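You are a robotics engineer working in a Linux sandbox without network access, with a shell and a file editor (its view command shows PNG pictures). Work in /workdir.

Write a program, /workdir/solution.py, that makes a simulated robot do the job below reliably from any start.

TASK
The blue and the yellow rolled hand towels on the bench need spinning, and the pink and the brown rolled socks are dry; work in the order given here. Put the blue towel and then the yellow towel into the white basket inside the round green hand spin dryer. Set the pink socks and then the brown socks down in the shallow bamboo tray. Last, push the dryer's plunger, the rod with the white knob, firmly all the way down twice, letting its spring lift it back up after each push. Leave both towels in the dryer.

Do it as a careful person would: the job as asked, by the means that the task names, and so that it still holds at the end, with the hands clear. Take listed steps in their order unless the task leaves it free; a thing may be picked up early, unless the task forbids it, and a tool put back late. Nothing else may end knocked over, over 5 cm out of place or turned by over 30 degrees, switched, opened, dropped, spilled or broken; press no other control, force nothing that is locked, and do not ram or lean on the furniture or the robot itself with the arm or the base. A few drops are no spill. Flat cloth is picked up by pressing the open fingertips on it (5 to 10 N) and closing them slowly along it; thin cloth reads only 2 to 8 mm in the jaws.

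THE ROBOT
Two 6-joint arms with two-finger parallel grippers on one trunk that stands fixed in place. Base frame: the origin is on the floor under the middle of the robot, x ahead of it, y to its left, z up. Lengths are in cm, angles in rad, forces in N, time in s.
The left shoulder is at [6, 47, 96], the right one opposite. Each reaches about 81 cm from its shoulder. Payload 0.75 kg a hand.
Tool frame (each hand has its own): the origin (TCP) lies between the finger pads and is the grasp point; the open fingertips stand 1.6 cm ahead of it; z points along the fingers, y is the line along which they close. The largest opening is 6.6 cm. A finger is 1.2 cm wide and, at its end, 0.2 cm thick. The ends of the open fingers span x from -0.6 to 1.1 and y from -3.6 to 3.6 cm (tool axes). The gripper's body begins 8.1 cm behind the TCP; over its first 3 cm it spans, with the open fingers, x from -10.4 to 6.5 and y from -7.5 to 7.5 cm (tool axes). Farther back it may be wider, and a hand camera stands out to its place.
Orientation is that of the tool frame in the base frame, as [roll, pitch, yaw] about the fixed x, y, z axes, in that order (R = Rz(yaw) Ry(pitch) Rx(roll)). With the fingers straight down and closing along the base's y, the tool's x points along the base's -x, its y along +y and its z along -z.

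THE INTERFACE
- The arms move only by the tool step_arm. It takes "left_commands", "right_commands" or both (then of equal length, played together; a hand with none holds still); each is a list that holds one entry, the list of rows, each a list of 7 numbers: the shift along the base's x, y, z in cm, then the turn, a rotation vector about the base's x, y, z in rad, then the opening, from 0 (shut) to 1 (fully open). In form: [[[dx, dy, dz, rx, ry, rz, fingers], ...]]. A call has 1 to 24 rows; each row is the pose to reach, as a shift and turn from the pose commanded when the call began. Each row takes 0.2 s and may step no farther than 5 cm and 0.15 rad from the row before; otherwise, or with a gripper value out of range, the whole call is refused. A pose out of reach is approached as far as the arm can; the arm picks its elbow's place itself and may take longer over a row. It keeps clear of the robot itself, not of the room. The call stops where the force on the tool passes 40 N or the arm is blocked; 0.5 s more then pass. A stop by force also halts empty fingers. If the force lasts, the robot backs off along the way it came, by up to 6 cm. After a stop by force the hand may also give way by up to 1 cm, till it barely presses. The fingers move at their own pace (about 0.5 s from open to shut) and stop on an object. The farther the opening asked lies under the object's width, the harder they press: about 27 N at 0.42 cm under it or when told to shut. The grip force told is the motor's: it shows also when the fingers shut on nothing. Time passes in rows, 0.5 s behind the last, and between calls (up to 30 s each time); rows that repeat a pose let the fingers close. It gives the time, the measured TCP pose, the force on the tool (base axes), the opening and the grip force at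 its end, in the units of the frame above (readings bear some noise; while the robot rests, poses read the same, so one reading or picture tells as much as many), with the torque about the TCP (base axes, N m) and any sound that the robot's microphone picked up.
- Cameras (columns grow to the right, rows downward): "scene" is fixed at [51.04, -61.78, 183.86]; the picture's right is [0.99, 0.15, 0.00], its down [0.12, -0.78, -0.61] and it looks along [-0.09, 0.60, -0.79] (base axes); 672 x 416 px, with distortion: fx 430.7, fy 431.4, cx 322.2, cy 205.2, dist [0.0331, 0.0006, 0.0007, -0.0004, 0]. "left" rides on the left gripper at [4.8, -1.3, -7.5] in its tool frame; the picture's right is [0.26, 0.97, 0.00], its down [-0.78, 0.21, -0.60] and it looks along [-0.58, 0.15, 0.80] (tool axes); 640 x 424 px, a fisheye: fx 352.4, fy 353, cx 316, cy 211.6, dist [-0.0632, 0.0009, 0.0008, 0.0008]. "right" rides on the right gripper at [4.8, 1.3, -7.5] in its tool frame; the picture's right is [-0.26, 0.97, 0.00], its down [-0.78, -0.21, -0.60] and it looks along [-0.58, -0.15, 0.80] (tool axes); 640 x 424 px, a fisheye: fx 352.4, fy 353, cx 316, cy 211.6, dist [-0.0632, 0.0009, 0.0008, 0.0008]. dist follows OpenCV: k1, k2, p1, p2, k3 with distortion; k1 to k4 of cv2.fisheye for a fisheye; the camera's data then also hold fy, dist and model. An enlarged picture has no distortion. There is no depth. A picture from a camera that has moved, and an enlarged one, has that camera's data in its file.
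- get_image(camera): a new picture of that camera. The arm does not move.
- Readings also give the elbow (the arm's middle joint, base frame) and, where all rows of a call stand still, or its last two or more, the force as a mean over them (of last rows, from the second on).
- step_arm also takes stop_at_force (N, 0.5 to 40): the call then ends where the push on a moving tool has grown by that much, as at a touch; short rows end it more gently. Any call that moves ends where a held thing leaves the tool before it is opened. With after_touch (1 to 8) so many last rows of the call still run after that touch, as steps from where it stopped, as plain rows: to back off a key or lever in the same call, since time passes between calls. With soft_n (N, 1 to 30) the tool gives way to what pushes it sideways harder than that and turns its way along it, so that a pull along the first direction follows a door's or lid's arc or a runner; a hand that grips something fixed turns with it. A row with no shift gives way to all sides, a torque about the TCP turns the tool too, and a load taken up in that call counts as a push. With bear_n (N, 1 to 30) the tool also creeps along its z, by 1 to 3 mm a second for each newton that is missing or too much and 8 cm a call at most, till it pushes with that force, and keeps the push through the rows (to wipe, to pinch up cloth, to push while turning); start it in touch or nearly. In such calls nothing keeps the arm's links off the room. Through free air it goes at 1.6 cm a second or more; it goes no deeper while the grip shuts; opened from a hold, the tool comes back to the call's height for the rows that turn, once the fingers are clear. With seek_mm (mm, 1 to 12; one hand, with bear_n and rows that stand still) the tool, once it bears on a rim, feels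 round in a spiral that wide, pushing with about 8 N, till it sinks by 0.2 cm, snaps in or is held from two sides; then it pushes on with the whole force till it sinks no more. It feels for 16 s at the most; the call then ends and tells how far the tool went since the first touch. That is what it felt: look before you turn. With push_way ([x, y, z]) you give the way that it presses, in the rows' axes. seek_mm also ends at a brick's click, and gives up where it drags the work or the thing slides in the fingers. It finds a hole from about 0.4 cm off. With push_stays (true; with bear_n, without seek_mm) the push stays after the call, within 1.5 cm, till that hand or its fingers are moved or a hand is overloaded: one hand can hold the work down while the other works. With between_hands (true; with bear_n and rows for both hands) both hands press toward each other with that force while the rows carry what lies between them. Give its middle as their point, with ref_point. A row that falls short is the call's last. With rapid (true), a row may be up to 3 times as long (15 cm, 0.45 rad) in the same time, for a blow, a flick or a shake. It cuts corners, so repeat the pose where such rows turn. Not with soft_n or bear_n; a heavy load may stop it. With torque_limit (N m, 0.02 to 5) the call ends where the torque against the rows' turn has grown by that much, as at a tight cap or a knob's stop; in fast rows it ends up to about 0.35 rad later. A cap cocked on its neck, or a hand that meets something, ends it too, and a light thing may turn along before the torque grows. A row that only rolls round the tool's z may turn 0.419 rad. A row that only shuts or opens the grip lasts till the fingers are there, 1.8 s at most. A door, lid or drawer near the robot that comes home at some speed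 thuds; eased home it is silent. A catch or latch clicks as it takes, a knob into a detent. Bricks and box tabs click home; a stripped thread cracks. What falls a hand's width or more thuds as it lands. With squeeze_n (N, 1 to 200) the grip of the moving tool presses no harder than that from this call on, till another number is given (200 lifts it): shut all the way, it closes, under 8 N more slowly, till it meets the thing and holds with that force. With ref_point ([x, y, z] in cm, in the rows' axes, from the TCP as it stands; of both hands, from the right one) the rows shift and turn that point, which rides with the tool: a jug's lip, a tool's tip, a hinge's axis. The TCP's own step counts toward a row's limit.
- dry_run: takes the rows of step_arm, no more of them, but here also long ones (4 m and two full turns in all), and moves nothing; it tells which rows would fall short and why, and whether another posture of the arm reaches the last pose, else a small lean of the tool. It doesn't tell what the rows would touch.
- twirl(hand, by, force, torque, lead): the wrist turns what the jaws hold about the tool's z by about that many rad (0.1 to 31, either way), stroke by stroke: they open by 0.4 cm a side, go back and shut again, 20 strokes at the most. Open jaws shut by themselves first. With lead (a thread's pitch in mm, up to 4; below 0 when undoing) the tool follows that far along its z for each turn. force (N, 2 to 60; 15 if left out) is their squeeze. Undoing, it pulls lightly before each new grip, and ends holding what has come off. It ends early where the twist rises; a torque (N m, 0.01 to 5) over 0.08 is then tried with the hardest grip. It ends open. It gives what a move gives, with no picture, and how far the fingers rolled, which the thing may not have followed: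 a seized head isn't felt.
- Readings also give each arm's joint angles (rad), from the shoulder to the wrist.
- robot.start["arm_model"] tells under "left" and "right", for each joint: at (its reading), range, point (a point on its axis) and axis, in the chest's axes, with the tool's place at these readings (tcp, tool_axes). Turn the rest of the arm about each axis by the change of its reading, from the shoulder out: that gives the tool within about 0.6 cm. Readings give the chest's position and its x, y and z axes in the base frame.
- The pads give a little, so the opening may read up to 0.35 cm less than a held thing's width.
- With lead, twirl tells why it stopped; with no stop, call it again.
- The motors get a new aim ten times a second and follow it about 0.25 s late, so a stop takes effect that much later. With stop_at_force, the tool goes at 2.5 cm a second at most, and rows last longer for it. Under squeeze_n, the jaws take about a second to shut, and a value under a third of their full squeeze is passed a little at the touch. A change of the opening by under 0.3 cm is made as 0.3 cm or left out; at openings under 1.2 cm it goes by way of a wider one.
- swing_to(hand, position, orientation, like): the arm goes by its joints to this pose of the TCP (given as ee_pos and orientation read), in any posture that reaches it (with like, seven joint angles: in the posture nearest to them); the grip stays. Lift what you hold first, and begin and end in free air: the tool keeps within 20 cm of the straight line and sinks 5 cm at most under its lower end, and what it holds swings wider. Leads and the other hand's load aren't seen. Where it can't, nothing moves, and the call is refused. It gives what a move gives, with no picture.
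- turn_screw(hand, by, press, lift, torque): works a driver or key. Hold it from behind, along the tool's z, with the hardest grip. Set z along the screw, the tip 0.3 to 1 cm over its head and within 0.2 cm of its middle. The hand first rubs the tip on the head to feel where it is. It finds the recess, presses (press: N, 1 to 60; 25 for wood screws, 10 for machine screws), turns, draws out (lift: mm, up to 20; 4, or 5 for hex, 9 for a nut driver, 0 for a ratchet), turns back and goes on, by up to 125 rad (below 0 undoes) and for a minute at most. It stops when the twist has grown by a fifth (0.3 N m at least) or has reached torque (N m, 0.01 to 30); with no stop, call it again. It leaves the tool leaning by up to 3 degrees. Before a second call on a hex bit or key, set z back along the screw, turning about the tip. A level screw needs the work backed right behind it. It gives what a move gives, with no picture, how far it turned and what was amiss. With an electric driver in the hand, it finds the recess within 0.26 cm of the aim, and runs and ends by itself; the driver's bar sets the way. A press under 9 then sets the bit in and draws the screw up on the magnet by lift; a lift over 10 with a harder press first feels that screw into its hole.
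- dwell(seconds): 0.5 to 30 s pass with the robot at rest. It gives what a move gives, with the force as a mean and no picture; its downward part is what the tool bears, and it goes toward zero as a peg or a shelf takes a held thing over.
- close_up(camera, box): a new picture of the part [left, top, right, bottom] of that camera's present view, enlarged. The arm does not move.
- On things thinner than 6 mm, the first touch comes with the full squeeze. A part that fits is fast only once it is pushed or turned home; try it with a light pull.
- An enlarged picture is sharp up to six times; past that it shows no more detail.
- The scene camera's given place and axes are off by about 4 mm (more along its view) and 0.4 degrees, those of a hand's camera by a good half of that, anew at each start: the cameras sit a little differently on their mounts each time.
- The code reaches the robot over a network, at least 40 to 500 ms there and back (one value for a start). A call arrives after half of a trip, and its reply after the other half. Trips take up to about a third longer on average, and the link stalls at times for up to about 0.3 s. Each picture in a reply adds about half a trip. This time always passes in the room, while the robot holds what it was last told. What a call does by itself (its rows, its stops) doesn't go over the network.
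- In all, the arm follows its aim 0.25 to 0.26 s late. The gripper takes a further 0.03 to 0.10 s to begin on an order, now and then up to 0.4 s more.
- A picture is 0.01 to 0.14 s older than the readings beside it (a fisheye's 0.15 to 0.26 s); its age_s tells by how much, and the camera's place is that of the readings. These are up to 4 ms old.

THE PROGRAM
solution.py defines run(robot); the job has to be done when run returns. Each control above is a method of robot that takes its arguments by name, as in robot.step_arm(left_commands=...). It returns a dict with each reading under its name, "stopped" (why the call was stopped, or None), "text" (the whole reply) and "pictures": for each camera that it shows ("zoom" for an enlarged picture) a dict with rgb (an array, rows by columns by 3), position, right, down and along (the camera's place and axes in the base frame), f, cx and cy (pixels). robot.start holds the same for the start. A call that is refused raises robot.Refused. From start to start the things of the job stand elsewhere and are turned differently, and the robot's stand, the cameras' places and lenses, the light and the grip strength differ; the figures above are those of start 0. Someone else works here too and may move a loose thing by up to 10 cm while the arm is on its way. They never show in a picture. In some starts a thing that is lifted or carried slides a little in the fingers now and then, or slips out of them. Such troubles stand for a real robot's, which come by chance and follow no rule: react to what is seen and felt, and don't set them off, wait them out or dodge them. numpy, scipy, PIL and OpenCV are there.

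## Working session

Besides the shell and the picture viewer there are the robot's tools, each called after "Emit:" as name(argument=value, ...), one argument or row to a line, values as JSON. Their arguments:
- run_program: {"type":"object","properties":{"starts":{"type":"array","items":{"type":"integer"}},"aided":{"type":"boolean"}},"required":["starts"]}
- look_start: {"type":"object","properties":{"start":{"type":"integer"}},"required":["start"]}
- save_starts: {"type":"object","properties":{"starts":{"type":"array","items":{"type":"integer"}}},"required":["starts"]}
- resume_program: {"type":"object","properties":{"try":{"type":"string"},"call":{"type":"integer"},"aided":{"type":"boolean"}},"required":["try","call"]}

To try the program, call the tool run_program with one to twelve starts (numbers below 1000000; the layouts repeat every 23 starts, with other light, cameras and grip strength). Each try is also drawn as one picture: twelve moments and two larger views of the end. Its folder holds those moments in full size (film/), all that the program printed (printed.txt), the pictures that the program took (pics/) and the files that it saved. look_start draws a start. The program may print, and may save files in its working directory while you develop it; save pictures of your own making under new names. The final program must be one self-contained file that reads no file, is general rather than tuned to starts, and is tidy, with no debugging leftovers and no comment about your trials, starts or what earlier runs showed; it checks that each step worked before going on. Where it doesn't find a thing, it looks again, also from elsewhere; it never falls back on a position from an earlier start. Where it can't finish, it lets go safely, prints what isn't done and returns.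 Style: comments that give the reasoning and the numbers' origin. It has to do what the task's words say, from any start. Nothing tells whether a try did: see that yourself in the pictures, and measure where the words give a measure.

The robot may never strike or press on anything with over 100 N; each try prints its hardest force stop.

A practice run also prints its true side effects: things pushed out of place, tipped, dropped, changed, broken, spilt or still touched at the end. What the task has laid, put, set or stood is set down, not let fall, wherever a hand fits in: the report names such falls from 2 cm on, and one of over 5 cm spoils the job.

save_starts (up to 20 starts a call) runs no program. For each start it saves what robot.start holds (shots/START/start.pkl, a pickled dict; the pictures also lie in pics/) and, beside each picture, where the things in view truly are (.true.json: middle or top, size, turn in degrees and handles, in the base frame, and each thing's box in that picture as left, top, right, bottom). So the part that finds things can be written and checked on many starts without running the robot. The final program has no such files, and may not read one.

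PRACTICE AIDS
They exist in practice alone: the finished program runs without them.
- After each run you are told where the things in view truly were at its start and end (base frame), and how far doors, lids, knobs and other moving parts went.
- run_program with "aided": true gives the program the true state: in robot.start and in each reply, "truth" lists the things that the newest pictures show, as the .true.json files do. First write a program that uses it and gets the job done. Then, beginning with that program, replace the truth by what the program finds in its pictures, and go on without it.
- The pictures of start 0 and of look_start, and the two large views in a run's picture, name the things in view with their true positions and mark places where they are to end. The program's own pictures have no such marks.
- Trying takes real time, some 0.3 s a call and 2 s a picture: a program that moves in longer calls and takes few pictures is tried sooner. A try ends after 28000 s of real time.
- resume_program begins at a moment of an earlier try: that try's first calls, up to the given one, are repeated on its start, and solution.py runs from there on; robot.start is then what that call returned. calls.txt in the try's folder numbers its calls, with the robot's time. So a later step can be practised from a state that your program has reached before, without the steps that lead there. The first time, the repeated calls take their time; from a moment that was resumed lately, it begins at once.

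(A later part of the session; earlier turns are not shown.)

View /workdir/dev/a.png

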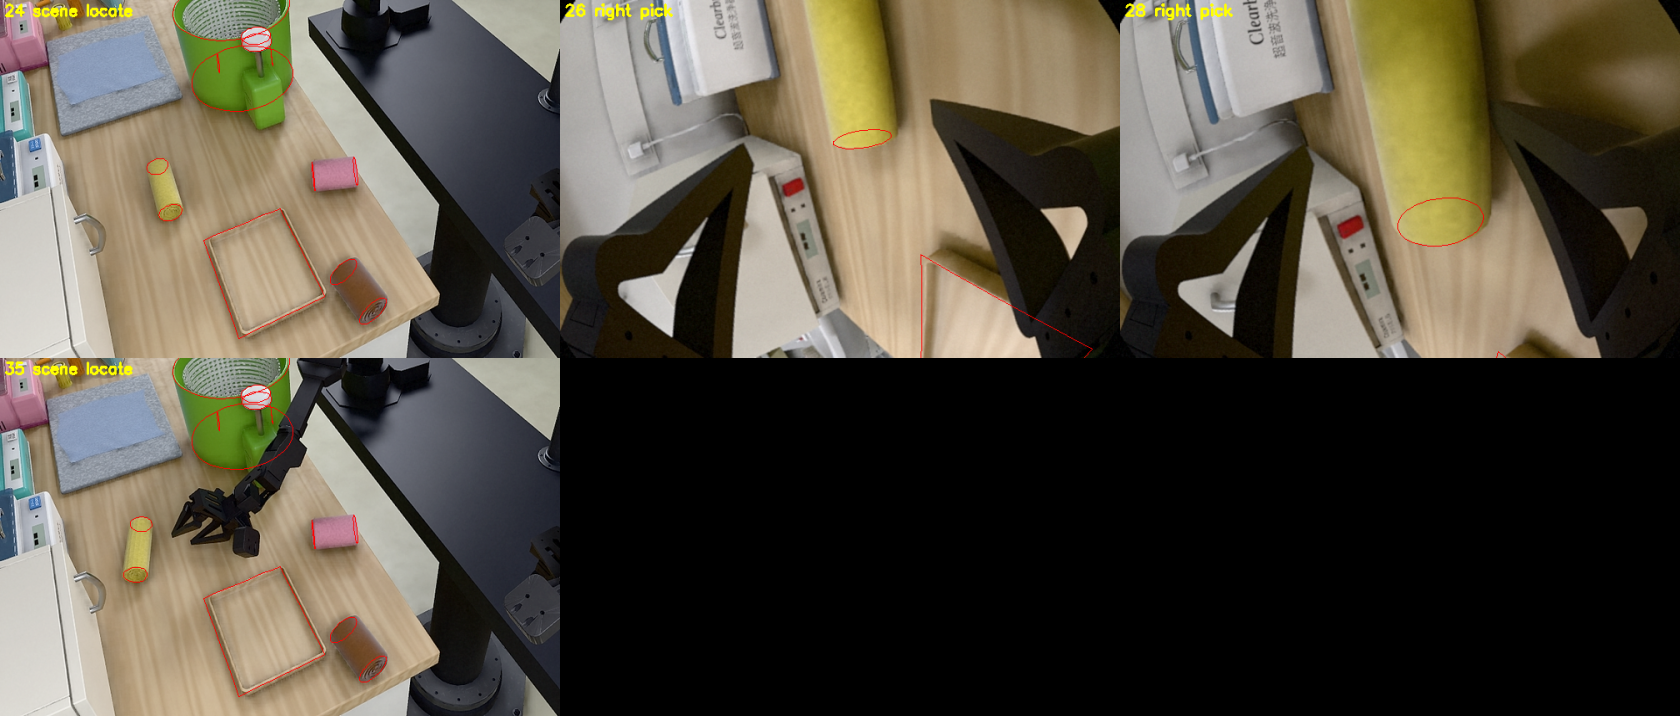

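```bash
cd /workdir; ls; ls dev dev/src; wc -l dev/src/*.py; cat dev/build.sh
```

```text
dev
pics
runs
shots
solution.py
start0
dev:
a.png
build.sh
col.py
col2.py
exp_pump.py
lib0.py
load.py
m.py
m0.png
m1.png
m2.png
m3.png
mont.py
o1.txt
o2.txt
ov1.py
p2.py
p3.py
p4.py
r.py
rec.py
show.py
src
src_v1_airhandover
t
t1.py
t10.py
t11.py
t12.py
t13.py
t14.py
t2.py
t3.py
t4.py
t5.py
t6.py
t7.py
t8.py
t9.py
tail.py
tr.py
v.py

dev/src:
00_head.py
10_picture.py
20_find.py
30_model.py
40_plan.py
50_arm.py
60_job.py
  118 dev/src/00_head.py
  117 dev/src/10_picture.py
  235 dev/src/20_find.py
  154 dev/src/30_model.py
  257 dev/src/40_plan.py
  138 dev/src/50_arm.py
  482 dev/src/60_job.py
 1501 total
#!/bin/bash
cd /workdir/dev; cat src/*.py > ../solution.py; [ "$1" = dev ] && cat tail.py >> ../solution.py; python3 -c "import ast;ast.parse(open('../solution.py').read())"; wc -l ../solution.py
```

```bash
cd /workdir/dev; cat src/00_head.py src/10_picture.py src/20_find.py
```

```text
"""Load a hand spin dryer with two towels, put two sock rolls in a tray, and pump the dryer twice.

Lengths are in cm, forces in N, and angles in rad unless a name or comment says degrees.
"""
from collections import namedtuple
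from types import SimpleNamespace

import cv2
import numpy as np
from scipy.optimize import least_squares
from scipy.spatial.transform import Rotation

UP = np.array([0.0, 0.0, 1.0])

# The things of the job, as measured in enlarged pictures.
BENCH_Z = 85.0
TUB_RADIUS, TUB_FOOT_RADIUS, TUB_TOP = 13.0, 12.5, 105.0
BASKET_RADIUS, BASKET_TOP = 11.0, 103.0
BASKET_FLOOR_RADIUS, BASKET_FLOOR = 10.0, 90.2
PLUNGER_OFFSET, PLUNGER_TRAVEL = 16.5, 7.0      # from the tub's axis; from rest to its stop
KNOB_RADIUS, KNOB_THICKNESS, KNOB_TOP = 3.0, 2.0, 107.5
HOUSING_HALF, HOUSING_TOP = 3.5, 97.5           # the green block that carries the plunger
TRAY_HALF, TRAY_FLOOR, TRAY_TOP = np.array([10.0, 7.5]), 85.4, 86.8
ROLL_SIZE = {"blue": (2.1, 6.25), "yellow": (2.1, 6.25),     # radius, half length
             "pink": (2.75, 4.25), "brown": (2.75, 4.25)}


def unit(v):
    return v / np.linalg.norm(v, axis=-1, keepdims=True)


def heading(angle):
    """The level unit vector at this angle from the base's x."""
    angle = np.asarray(angle, float)
    return np.stack([np.cos(angle), np.sin(angle), np.zeros_like(angle)], -1)


def bearing(v):
    return np.arctan2(v[..., 1], v[..., 0])


def turn(rotation_vector):
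    return Rotation.from_rotvec(rotation_vector).as_matrix()


def turn_between(start, end):
    """The rotation vector, in base axes, that takes one orientation to another."""
    return Rotation.from_matrix(end @ np.swapaxes(start, -1, -2)).as_rotvec()


def about(axis, angle):
    """Rotation matrices about the x (0), y (1) or z (2) axis, for an array of angles."""
    angle = np.asarray(angle, float)
    i, j = (axis + 1) % 3, (axis + 2) % 3
    m = np.zeros(angle.shape + (3, 3))
    m[..., axis, axis] = 1
    m[..., i, i] = m[..., j, j] = np.cos(angle)
    m[..., j, i] = np.sin(angle)
    m[..., i, j] = -np.sin(angle)
    return m


class Cylinder:
    """A roll, the tub or the knob; `foot` is the radius at the end that the axis points away from."""

    def __init__(self, centre, axis, radius, half, foot=None):
        self.centre, self.axis = np.array(centre, float), unit(np.array(axis, float))
        self.radius, self.half = radius, half
        self.foot = radius if foot is None else foot

    def moved(self, centre, axis=None):
        return Cylinder(centre, self.axis if axis is None else axis, self.radius, self.half, self.foot)

    def ray_gap(self, origin, rays):
        """How far each ray passes outside (+) or inside (-) the outline.

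        A convex body is the meet of its tangent planes, so this is the largest distance
        to a tangent plane among those that run parallel to the ray.
        """
        cos = rays @ self.axis
        along = self.axis - cos[:, None] * rays
        sin = np.maximum(np.linalg.norm(along, axis=1), 1e-6)
        along /= sin[:, None]
        offset = origin - self.centre
        u, v = along @ offset, np.abs(np.cross(rays, along) @ offset)
        phi = np.linspace(0, np.pi, 37)
        axial = sin[:, None] * np.cos(phi)
        radial = np.sqrt(1 - np.minimum(axial ** 2, 1))
        support = np.maximum(self.half * axial + self.radius * radial,
                             -self.half * axial + self.foot * radial)
        return (u[:, None] * np.cos(phi) + v[:, None] * np.sin(phi) - support).max(1)

    def distance(self, points):
        """Signed distance of points from the surface."""
        offset = points - self.centre
        along = offset @ self.axis
        across = np.sqrt(np.maximum((offset ** 2).sum(-1) - along ** 2, 0))
        return corner_distance(across - self.radius, np.abs(along) - self.half)


def corner_distance(a, b):
    """Signed distance from a body, given the distances from two of its faces that meet squarely."""
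    return np.hypot(np.maximum(a, 0), np.maximum(b, 0)) + np.minimum(np.maximum(a, b), 0)


def lying_roll(colour, xy, angle, floor=BENCH_Z):
    radius, half = ROLL_SIZE[colour]
    return Cylinder([xy[0], xy[1], floor + radius], heading(angle), radius, half)


def standing_tub(xy):
    return Cylinder([xy[0], xy[1], (TUB_TOP + BENCH_Z) / 2], UP, TUB_RADIUS,
                    (TUB_TOP - BENCH_Z) / 2, TUB_FOOT_RADIUS)


def raised_knob(xy):
    return Cylinder([xy[0], xy[1], KNOB_TOP - KNOB_THICKNESS / 2], UP, KNOB_RADIUS, KNOB_THICKNESS / 2 - 0.2)


# ---------------------------------------------------------------- pictures

class Picture:
    """A camera picture with its geometry and its pixels sorted by colour."""

    def __init__(self, data):
        self.rgb = np.asarray(data["rgb"])
        self.size = np.array(self.rgb.shape[1::-1])
        self.origin = np.array(data["position"], float)
        self.axes = np.array([data["right"], data["down"], data["along"]], float).T
        self.focal = np.array([data["f"], data.get("fy", data["f"])])
        self.middle = np.array([data["cx"], data["cy"]])
        self.fisheye = data.get("model") == "fisheye"
        self.dist = np.array(data.get("dist", np.zeros(4)), float)
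        self.masks = colour_masks(self.rgb)

    def _distort(self, r):
        k = self.dist if self.fisheye else self.dist[:2]
        return r * (1 + sum(c * r ** (2 * n + 2) for n, c in enumerate(k)))

    def project(self, points):
        local = (np.asarray(points, float) - self.origin) @ self.axes
        off_axis = np.maximum(np.hypot(local[..., 0], local[..., 1]), 1e-9)
        r = np.minimum(np.arctan2(off_axis, local[..., 2]), 1.5)
        r = self._distort(r if self.fisheye else np.minimum(np.tan(r), 2.0))
        return self.middle + self.focal * local[..., :2] * (r / off_axis)[..., None]

    def rays(self, pixels):
        flat = (np.asarray(pixels, float) - self.middle) / self.focal
        seen = np.maximum(np.linalg.norm(flat, axis=-1, keepdims=True), 1e-9)
        r = seen
        for _ in range(8):
            r = r * seen / self._distort(r)
        angle = r if self.fisheye else np.arctan(r)
        return np.concatenate([flat / seen * np.sin(angle), np.cos(angle)], -1) @ self.axes.T

    def on_level(self, pixels, z):
        rays = self.rays(pixels)
        return self.origin + rays * (z - self.origin[2]) / np.minimum(rays[..., 2:], -1e-3)

    def sample(self, image, points, outside=0):
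        """The image's values where these points show."""
        pixels = np.round(self.project(points)).astype(int)
        inside = ((pixels >= 0) & (pixels < self.size)).all(-1)
        pixels = np.clip(pixels, 0, self.size - 1)
        return np.where(inside, image[pixels[..., 1], pixels[..., 0]], outside)

    def hide_fingers(self, position, axes, width):
        """The glossy fingers mirror the colours near them, so they are blanked by their known shape."""
        corners = np.array([[x, y, z] for x0, x1, thick, z in ((-0.2, 0.9, 0.2, 1.6), (-1.7, 2.0, 1.3, -2.2),
                                                               (-2.7, 3.0, 2.2, -5.0), (-2.7, 2.8, 2.2, -6.6))
                            for x in (x0, x1) for y in (width / 2, width / 2 + thick)])
        covered = np.zeros(self.rgb.shape[:2], np.uint8)
        for sign in (1, -1):
            pixels = self.project(position + (corners * [1, sign, 1]) @ axes.T)
            cv2.fillConvexPoly(covered, cv2.convexHull(np.round(pixels).astype(np.int32)), 1)
        covered = cv2.dilate(covered, np.ones((17, 17), np.uint8)) > 0
        self.masks = {name: mask | covered if name == "black" else mask & ~covered
                      for name, mask in self.masks.items()}

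    def shift(self, pivot, offset, twist):
        """Turn the camera about a point and then move it."""
        self.origin = pivot + offset + turn(twist) @ (self.origin - pivot)
        self.axes = turn(twist) @ self.axes

    def blobs(self, colour, least=25):
        """The patches of a colour, largest first, each as a mask and its middle pixel."""
        count, labels, stats, middles = cv2.connectedComponentsWithStats(self.masks[colour].astype(np.uint8))
        order = sorted(range(1, count), key=lambda n: -stats[n, cv2.CC_STAT_AREA])
        return [(labels == n, middles[n]) for n in order[:25] if stats[n, cv2.CC_STAT_AREA] >= least]

    def outline(self, mask, hiders, inside, count=100):
        """Rays through the mask's edges that face away from the point `inside`,
        except where the picture's frame or a hider makes that edge."""
        contours, _ = cv2.findContours(mask.astype(np.uint8), cv2.RETR_EXTERNAL, cv2.CHAIN_APPROX_NONE)
        if not contours:
            return np.zeros((0, 3))
        edge = np.concatenate(contours)[:, 0]
        hidden = np.any([self.masks[name] for name in hiders], axis=0).astype(np.uint8)
        hidden[[0, -1]] = hidden[:, [0, -1]] = 1
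        hidden = cv2.dilate(hidden, np.ones((9, 9), np.uint8))
        beyond = np.round(edge + 4 * unit(edge - self.project(inside) + 1e-6)).astype(int).clip(0, self.size - 1)
        edge = edge[(hidden[edge[:, 1], edge[:, 0]] == 0) & ~mask[beyond[:, 1], beyond[:, 0]]]
        return self.rays(edge[::len(edge) // count + 1])


def colour_masks(rgb):
    """Sort the pixels by hue, after using the bench's wood to take out the camera's colour cast."""
    image = cv2.GaussianBlur(rgb.astype(np.float32) / 255, (0, 0), 1.0)
    hue, sat, value = cv2.split(cv2.cvtColor(image, cv2.COLOR_RGB2HSV))
    wood = (hue > 24) & (hue < 44) & (sat > 0.25) & (sat < 0.55) & (value > 0.35) & (value < 0.97)
    level = 0.6
    if wood.mean() > 0.02:
        tone = np.median(image[wood], axis=0)
        level = tone[0]
        image = image * (np.float32([1.0, 0.829, 0.62]) * level / tone)     # hue 33 deg, saturation 0.38
        hue, sat, value = cv2.split(cv2.cvtColor(image, cv2.COLOR_RGB2HSV))
    hue = (hue + 60) % 360 - 60                 # degrees; keeps pink in one piece
    chroma, value = sat * value / level, value / level
    # In shade, wood and brown wool both grow more saturated and turn by some degrees toward yellow.
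    warm = hue - 15 * (sat - 0.4)
    coloured = chroma > 0.08
    masks = {
        "green": coloured & (hue > 68) & (hue < 135) & (sat > 0.42),
        "blue": coloured & (hue > 190) & (hue < 235) & (sat > 0.33),
        "pink": coloured & (hue > -45) & (hue < 5) & (sat > 0.2) & (value > 0.3),
        "yellow": coloured & (warm > 41.5) & (hue < 62) & (sat > 0.36) & (value > 0.3 + np.maximum(0.6 - sat, 0) * 1.5),
        "brown": coloured & (warm > 8) & (warm < 26) & (sat > 0.25) & (chroma > 0.11) & (value < 1.0),
        "wood": (warm > 27) & (warm < 41) & (sat > 0.2) & (value > 0.4),
        "white": (sat < 0.2) & (value > 0.7),
        "black": (value < 0.4) & (chroma < 0.1),
    }
    # Opening removes the thin fringes where two other colours blend.
    kernel = cv2.getStructuringElement(cv2.MORPH_ELLIPSE, (5, 5))
    return {name: cv2.morphologyEx(m.astype(np.uint8), cv2.MORPH_OPEN, kernel) > 0 for name, m in masks.items()}


# ---------------------------------------------------------------- finding things

# The part of the bench that the arms can reach: least and greatest x and y.
WORK_AREA = np.array([[18.0, -65.0], [80.0, 60.0]])


def in_work_area(point):
    return bool(((point[:2] > WORK_AREA[0]) & (point[:2] < WORK_AREA[1])).all())


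def soften(residuals, scale):
    """Cauchy's loss in the form of a residual: what lies far beyond `scale` hardly pulls any more."""
    return scale * np.sign(residuals) * np.sqrt(np.log1p((residuals / scale) ** 2))


def robust_fit(residuals, guess, scales):
    """Least squares that trusts far-off points less from one scale to the next; gives the values and the cost."""
    for scale in scales:
        result = least_squares(residuals, guess, args=(scale,), max_nfev=25)
        guess = result.x
    return guess, result.cost


def hiders_of(colour):
    """What may stand in front of a thing and cut its outline short."""
    return ["black"] if colour == "green" else [c for c in ("black", "green", *ROLL_SIZE) if c != colour]


def outline_shares(picture, body, mask):
    """Of the body's outline: the share that shows the mask, and the share that shows bare bench.
    Third, the share of the mask that spills over the outline."""
    toward = unit(body.centre - picture.origin)
    first = unit(np.cross(toward, [0.1, 0.7, 0.7]))
    grid = np.linspace(-1.3, 1.3, 40) * np.hypot(body.radius, body.half)
    points = (body.centre + grid[:, None, None] * first + grid[:, None] * np.cross(toward, first)).reshape(-1, 3)
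    points = points[body.ray_gap(picture.origin, unit(points - picture.origin)) < -0.25]
    pixels = np.argwhere(mask)[:, ::-1]
    spill = body.ray_gap(picture.origin, picture.rays(pixels[::len(pixels) // 300 + 1])) > 0.5
    if not len(points):
        return 0.0, 1.0, 1.0
    return picture.sample(mask, points).mean(), picture.sample(picture.masks["wood"], points).mean(), spill.mean()


def tub_outline(picture, tub, within):
    rays = picture.outline(picture.masks["green"], hiders_of("green"), tub.centre + UP * tub.half / 2, 500)
    return rays[np.abs(tub.ray_gap(picture.origin, rays)) < within]


def find_tub(picture):
    """The upright cylinder whose outline best fits a green patch, and the share of that outline that is met."""
    best, best_share = None, 0.25
    for mask, middle in picture.blobs("green", 500)[:4]:
        for height in (TUB_TOP, (TUB_TOP + BENCH_Z) / 2):
            tub = standing_tub(picture.on_level(middle, height))
            for within, scales in ((12, (4, 1.5)), (3, (1, 0.3))):
                rays = tub_outline(picture, tub, within)
                if len(rays) < 30 or not in_work_area(tub.centre):
                    break
                tub = standing_tub(robust_fit(lambda p, s: soften(standing_tub(p).ray_gap(picture.origin, rays), s),
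                                              tub.centre[:2], scales)[0])
            else:
                # The share is counted in sectors around the line of sight.
                met = picture.project(picture.origin + tub_outline(picture, tub, 0.5)) - picture.project(tub.centre)
                share = len(np.unique(np.floor(bearing(met) / np.pi * 18))) / 36
                seen, bare, _ = outline_shares(picture, tub, picture.masks["green"])
                if share > best_share and seen > 0.15 and bare < 0.1:
                    best, best_share = tub, share
    return best, best_share


def knob_agreement(picture, tops):
    """For each place of the knob's top, 0 to 1: is there an even white disc with an edge all round?"""
    image = cv2.GaussianBlur(picture.rgb.astype(np.float32), (0, 0), 1.0)
    spokes = heading(np.arange(32) * np.pi / 16)
    # Seen aslant, the far half of the outline is the knob's upper edge and the near half its lower one.
    sight = unit(tops - picture.origin)
    rim = KNOB_RADIUS * spokes + 0.7 * np.clip(4 * sight @ spokes.T, -1, 1)[..., None] * UP
    middles = tops[:, None] - UP * KNOB_THICKNESS / 2

    def colours(scale):
        return np.stack([picture.sample(image[..., c], middles + scale * rim) for c in range(3)], -1)

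    white = picture.sample(picture.masks["white"], middles + 0.75 * rim)
    shown = picture.sample(~picture.masks["black"], middles + 1.2 * rim)
    edge = np.minimum(np.abs(colours(0.85) - colours(1.15)).max(-1) / 30, 1)
    uneven = np.median(np.abs(colours(0.3) - colours(0.55)).max(-1), axis=1)
    return (white * shown * edge).sum(1) / np.maximum(shown.sum(1), 20) / (1 + (uneven / 12) ** 2)


def peak(places, scores, band=0.1):
    """The middle of the plateau at the top of the scores."""
    return np.average(places, axis=0, weights=np.maximum(scores - scores.max() + band, 0))


def plunger_agreement(picture, tub, angles):
    """For each bearing from the tub's axis: how well knob and housing are seen there."""
    feet = np.append(tub.centre[:2], 0) + PLUNGER_OFFSET * heading(angles)
    block = np.array([[a, b, z] for a in (-3, 0, 3) for b in (-3, 0, 3) for z in (86, 90, 94, HOUSING_TOP - 1)])
    points = (feet[:, None] + block @ np.swapaxes(about(2, angles), 1, 2)).reshape(-1, 3)
    votes = picture.sample(picture.masks["green"].astype(float) - picture.masks["wood"], points)
    votes[tub.ray_gap(picture.origin, unit(points - picture.origin)) < 0.5] = 0
    return knob_agreement(picture, feet + UP * KNOB_TOP) + votes.reshape(len(angles), -1).mean(1)


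def floor_under(picture, pixel, tub):
    """The floor that a roll at this pixel lies on: the basket's if it shows through the tub's mouth."""
    at_rim = picture.on_level(pixel, TUB_TOP)
    inside = picture.origin[2] > TUB_TOP and np.linalg.norm((at_rim - tub.centre)[:2]) < TUB_RADIUS
    return BASKET_FLOOR if inside else BENCH_Z


class Sighting:
    """A roll in one picture: where it lies, the rays through its outline, and the share of it in view."""

    def __init__(self, roll, rays, share):
        self.roll, self.rays, self.share = roll, rays, share


def find_roll(picture, colour, tub, expected=None):
    """The lying roll whose outline best fits a patch of this colour, or None."""
    best, best_score = None, 0.08
    for mask, middle in picture.blobs(colour, 60):
        floor = floor_under(picture, middle, tub)
        guess = picture.on_level(middle, floor + ROLL_SIZE[colour][0])
        # A roll shows 55 square cm at most; the rest allows for a nearer end and for the lens.
        area = mask.sum() * np.linalg.norm(guess - picture.origin) ** 2 / picture.focal.prod()
        if not in_work_area(guess) or not 5 < area < 110:
            continue
        rays = picture.outline(mask, hiders_of(colour), guess)
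        if len(rays) < 15:
            continue
        starts = [(guess[0], guess[1], angle) for angle in np.arange(4) * np.pi / 4]
        if expected is not None:
            starts.insert(0, (*expected.centre[:2], bearing(expected.axis)))
        for start in starts:
            # The faint pull toward the start only settles what hidden ends leave open.
            p, cost = robust_fit(lambda p, s: np.append(
                soften(lying_roll(colour, p, p[2], floor).ray_gap(picture.origin, rays), s), 0.03 * (p - start)[:2]),
                start, (1.0, 0.2))
            roll = lying_roll(colour, p, p[2], floor)
            seen, bare, spill = outline_shares(picture, roll, mask)
            score = seen - 1.5 * bare - 2 * spill - 3 * cost / len(rays)
            if score > best_score + 0.02:
                best, best_score = Sighting(roll, rays, seen), score
    return best


def outline_residuals(body, origin, rays, scale):
    """An outline's misfit in standard deviations: a colour edge is good to about 1.5 pixels,
    and its points err alike, so together they count as twelve."""
    sigma = 0.04 + 0.004 * np.linalg.norm(body.centre - origin)
    return soften(body.ray_gap(origin, rays) / sigma, scale) * np.sqrt(12 / max(len(rays), 40))


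def register(picture, pivot, tub, rolls, sightings, doubt):
    """How a hand's camera has to be moved and turned about `pivot` for its picture to fit the known things.

    `doubt` holds the six standard deviations of that. The sighted rolls are fitted along with it
    and returned; one that is far from its known place counts as moved and stops serving as a mark.
    """
    names = list(sightings)
    tub_rays = tub_outline(picture, tub, 1.0 + 40 * doubt[3:].max())

    def placed(p):
        return {name: sightings[name].roll.moved(sightings[name].roll.centre + [x, y, 0],
                                                 about(2, angle) @ sightings[name].roll.axis)
                for name, (x, y, angle) in zip(names, p[6:].reshape(-1, 3))}

    def residuals(p, scale):
        rotation = turn(p[3:6])
        origin = pivot + p[:3] + rotation @ (picture.origin - pivot)
        parts = [p[:6] / doubt, 0.02 * p[6:]]
        if len(tub_rays) > 20:
            parts.append(outline_residuals(tub, origin, tub_rays @ rotation.T, scale))
        for name, roll in placed(p).items():
            parts.append(outline_residuals(roll, origin, sightings[name].rays @ rotation.T, scale))
            if name in rolls:
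                parts.append(soften((roll.centre - rolls[name].centre)[:2] / 0.5, scale))
                parts.append(soften(np.cross(roll.axis, rolls[name].axis)[2:] / 0.05, scale))
        return np.concatenate(parts)

    p, _ = robust_fit(residuals, np.zeros(6 + 3 * len(names)), (10, 3, 1))
    return p[:3], p[3:6], placed(p)


def find_tray(picture, middle, span, step=0.25):
    """The tray's x, y and angle within a square of the bench, and the strength of its edges.

    The tray has the bench's colour, so it is found by its four walls: the picture is laid flat
    at the height of their top and of their foot, and a rectangle is slid over the edges in both.
    """
    grey = np.log(cv2.GaussianBlur(picture.rgb.astype(np.float32).mean(2), (0, 0), 0.7) + 10)
    other = np.any([m for name, m in picture.masks.items() if name != "wood"], axis=0)
    other = cv2.dilate(other.astype(np.uint8), np.ones((5, 5), np.uint8))
    line = np.arange(-span, span + step / 2, step)
    grid = np.stack(np.meshgrid(line, line), -1)

    def flat(image, z, border):
        points = np.concatenate([middle[:2] + grid, np.full(grid.shape[:2] + (1,), z)], -1)
        pixels = picture.project(points).astype(np.float32)
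        return cv2.remap(image, pixels, None, cv2.INTER_LINEAR, borderValue=border)

    levels = [(flat(grey, z, 0), flat(other, z, 1)) for z in (TRAY_TOP, BENCH_Z + 0.2)]
    wood = flat(picture.masks["wood"].astype(np.float32), BENCH_Z, 0)
    centre = (len(line) - 1) / 2
    half = np.round((TRAY_HALF - 0.3) / step).astype(int)

    def best_at(angle):
        warp = cv2.getRotationMatrix2D((centre, centre), np.degrees(angle), 1)

        def turned(image, border=0):
            return cv2.warpAffine(image, warp, image.shape, borderValue=border)

        walls = []
        for across in (0, 1):
            strength = 0
            for image, blank in levels:
                slope = cv2.Sobel(turned(image), cv2.CV_32F, 1 - across, across) / (8 * step)
                # Where a wall would be hidden, it counts like the bench's grain: neither for nor against.
                slope[cv2.dilate(turned(blank, 1), np.ones((3, 3), np.uint8)) > 0] = 0.05
                length = (3, 2 * half[1] - 7) if across == 0 else (2 * half[0] - 7, 3)
                strength = strength + np.sqrt(cv2.blur(np.minimum(np.abs(slope), 0.5), length).clip(0))
            walls += [np.roll(strength, sign * half[across], 1 - across) for sign in (1, -1)]
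        score = np.prod(walls, axis=0) ** 0.25
        score[cv2.blur(turned(wood), tuple(2 * half)) < 0.3] = 0
        score[:half[1]] = score[-half[1]:] = score[:, :half[0]] = score[:, -half[0]:] = 0
        row, column = np.unravel_index(score.argmax(), score.shape)
        xy = middle[:2] + about(2, angle)[:2, :2] @ [line[column], line[row]]
        return score.max(), xy[0], xy[1], angle

    angle = max(best_at(a) for a in np.radians(np.arange(0, 180, 4.0)))[3]
    strength, *pose = max(best_at(angle + a) for a in np.radians(np.arange(-3, 3.1, 1.0)))
    return np.array(pose), strength
```

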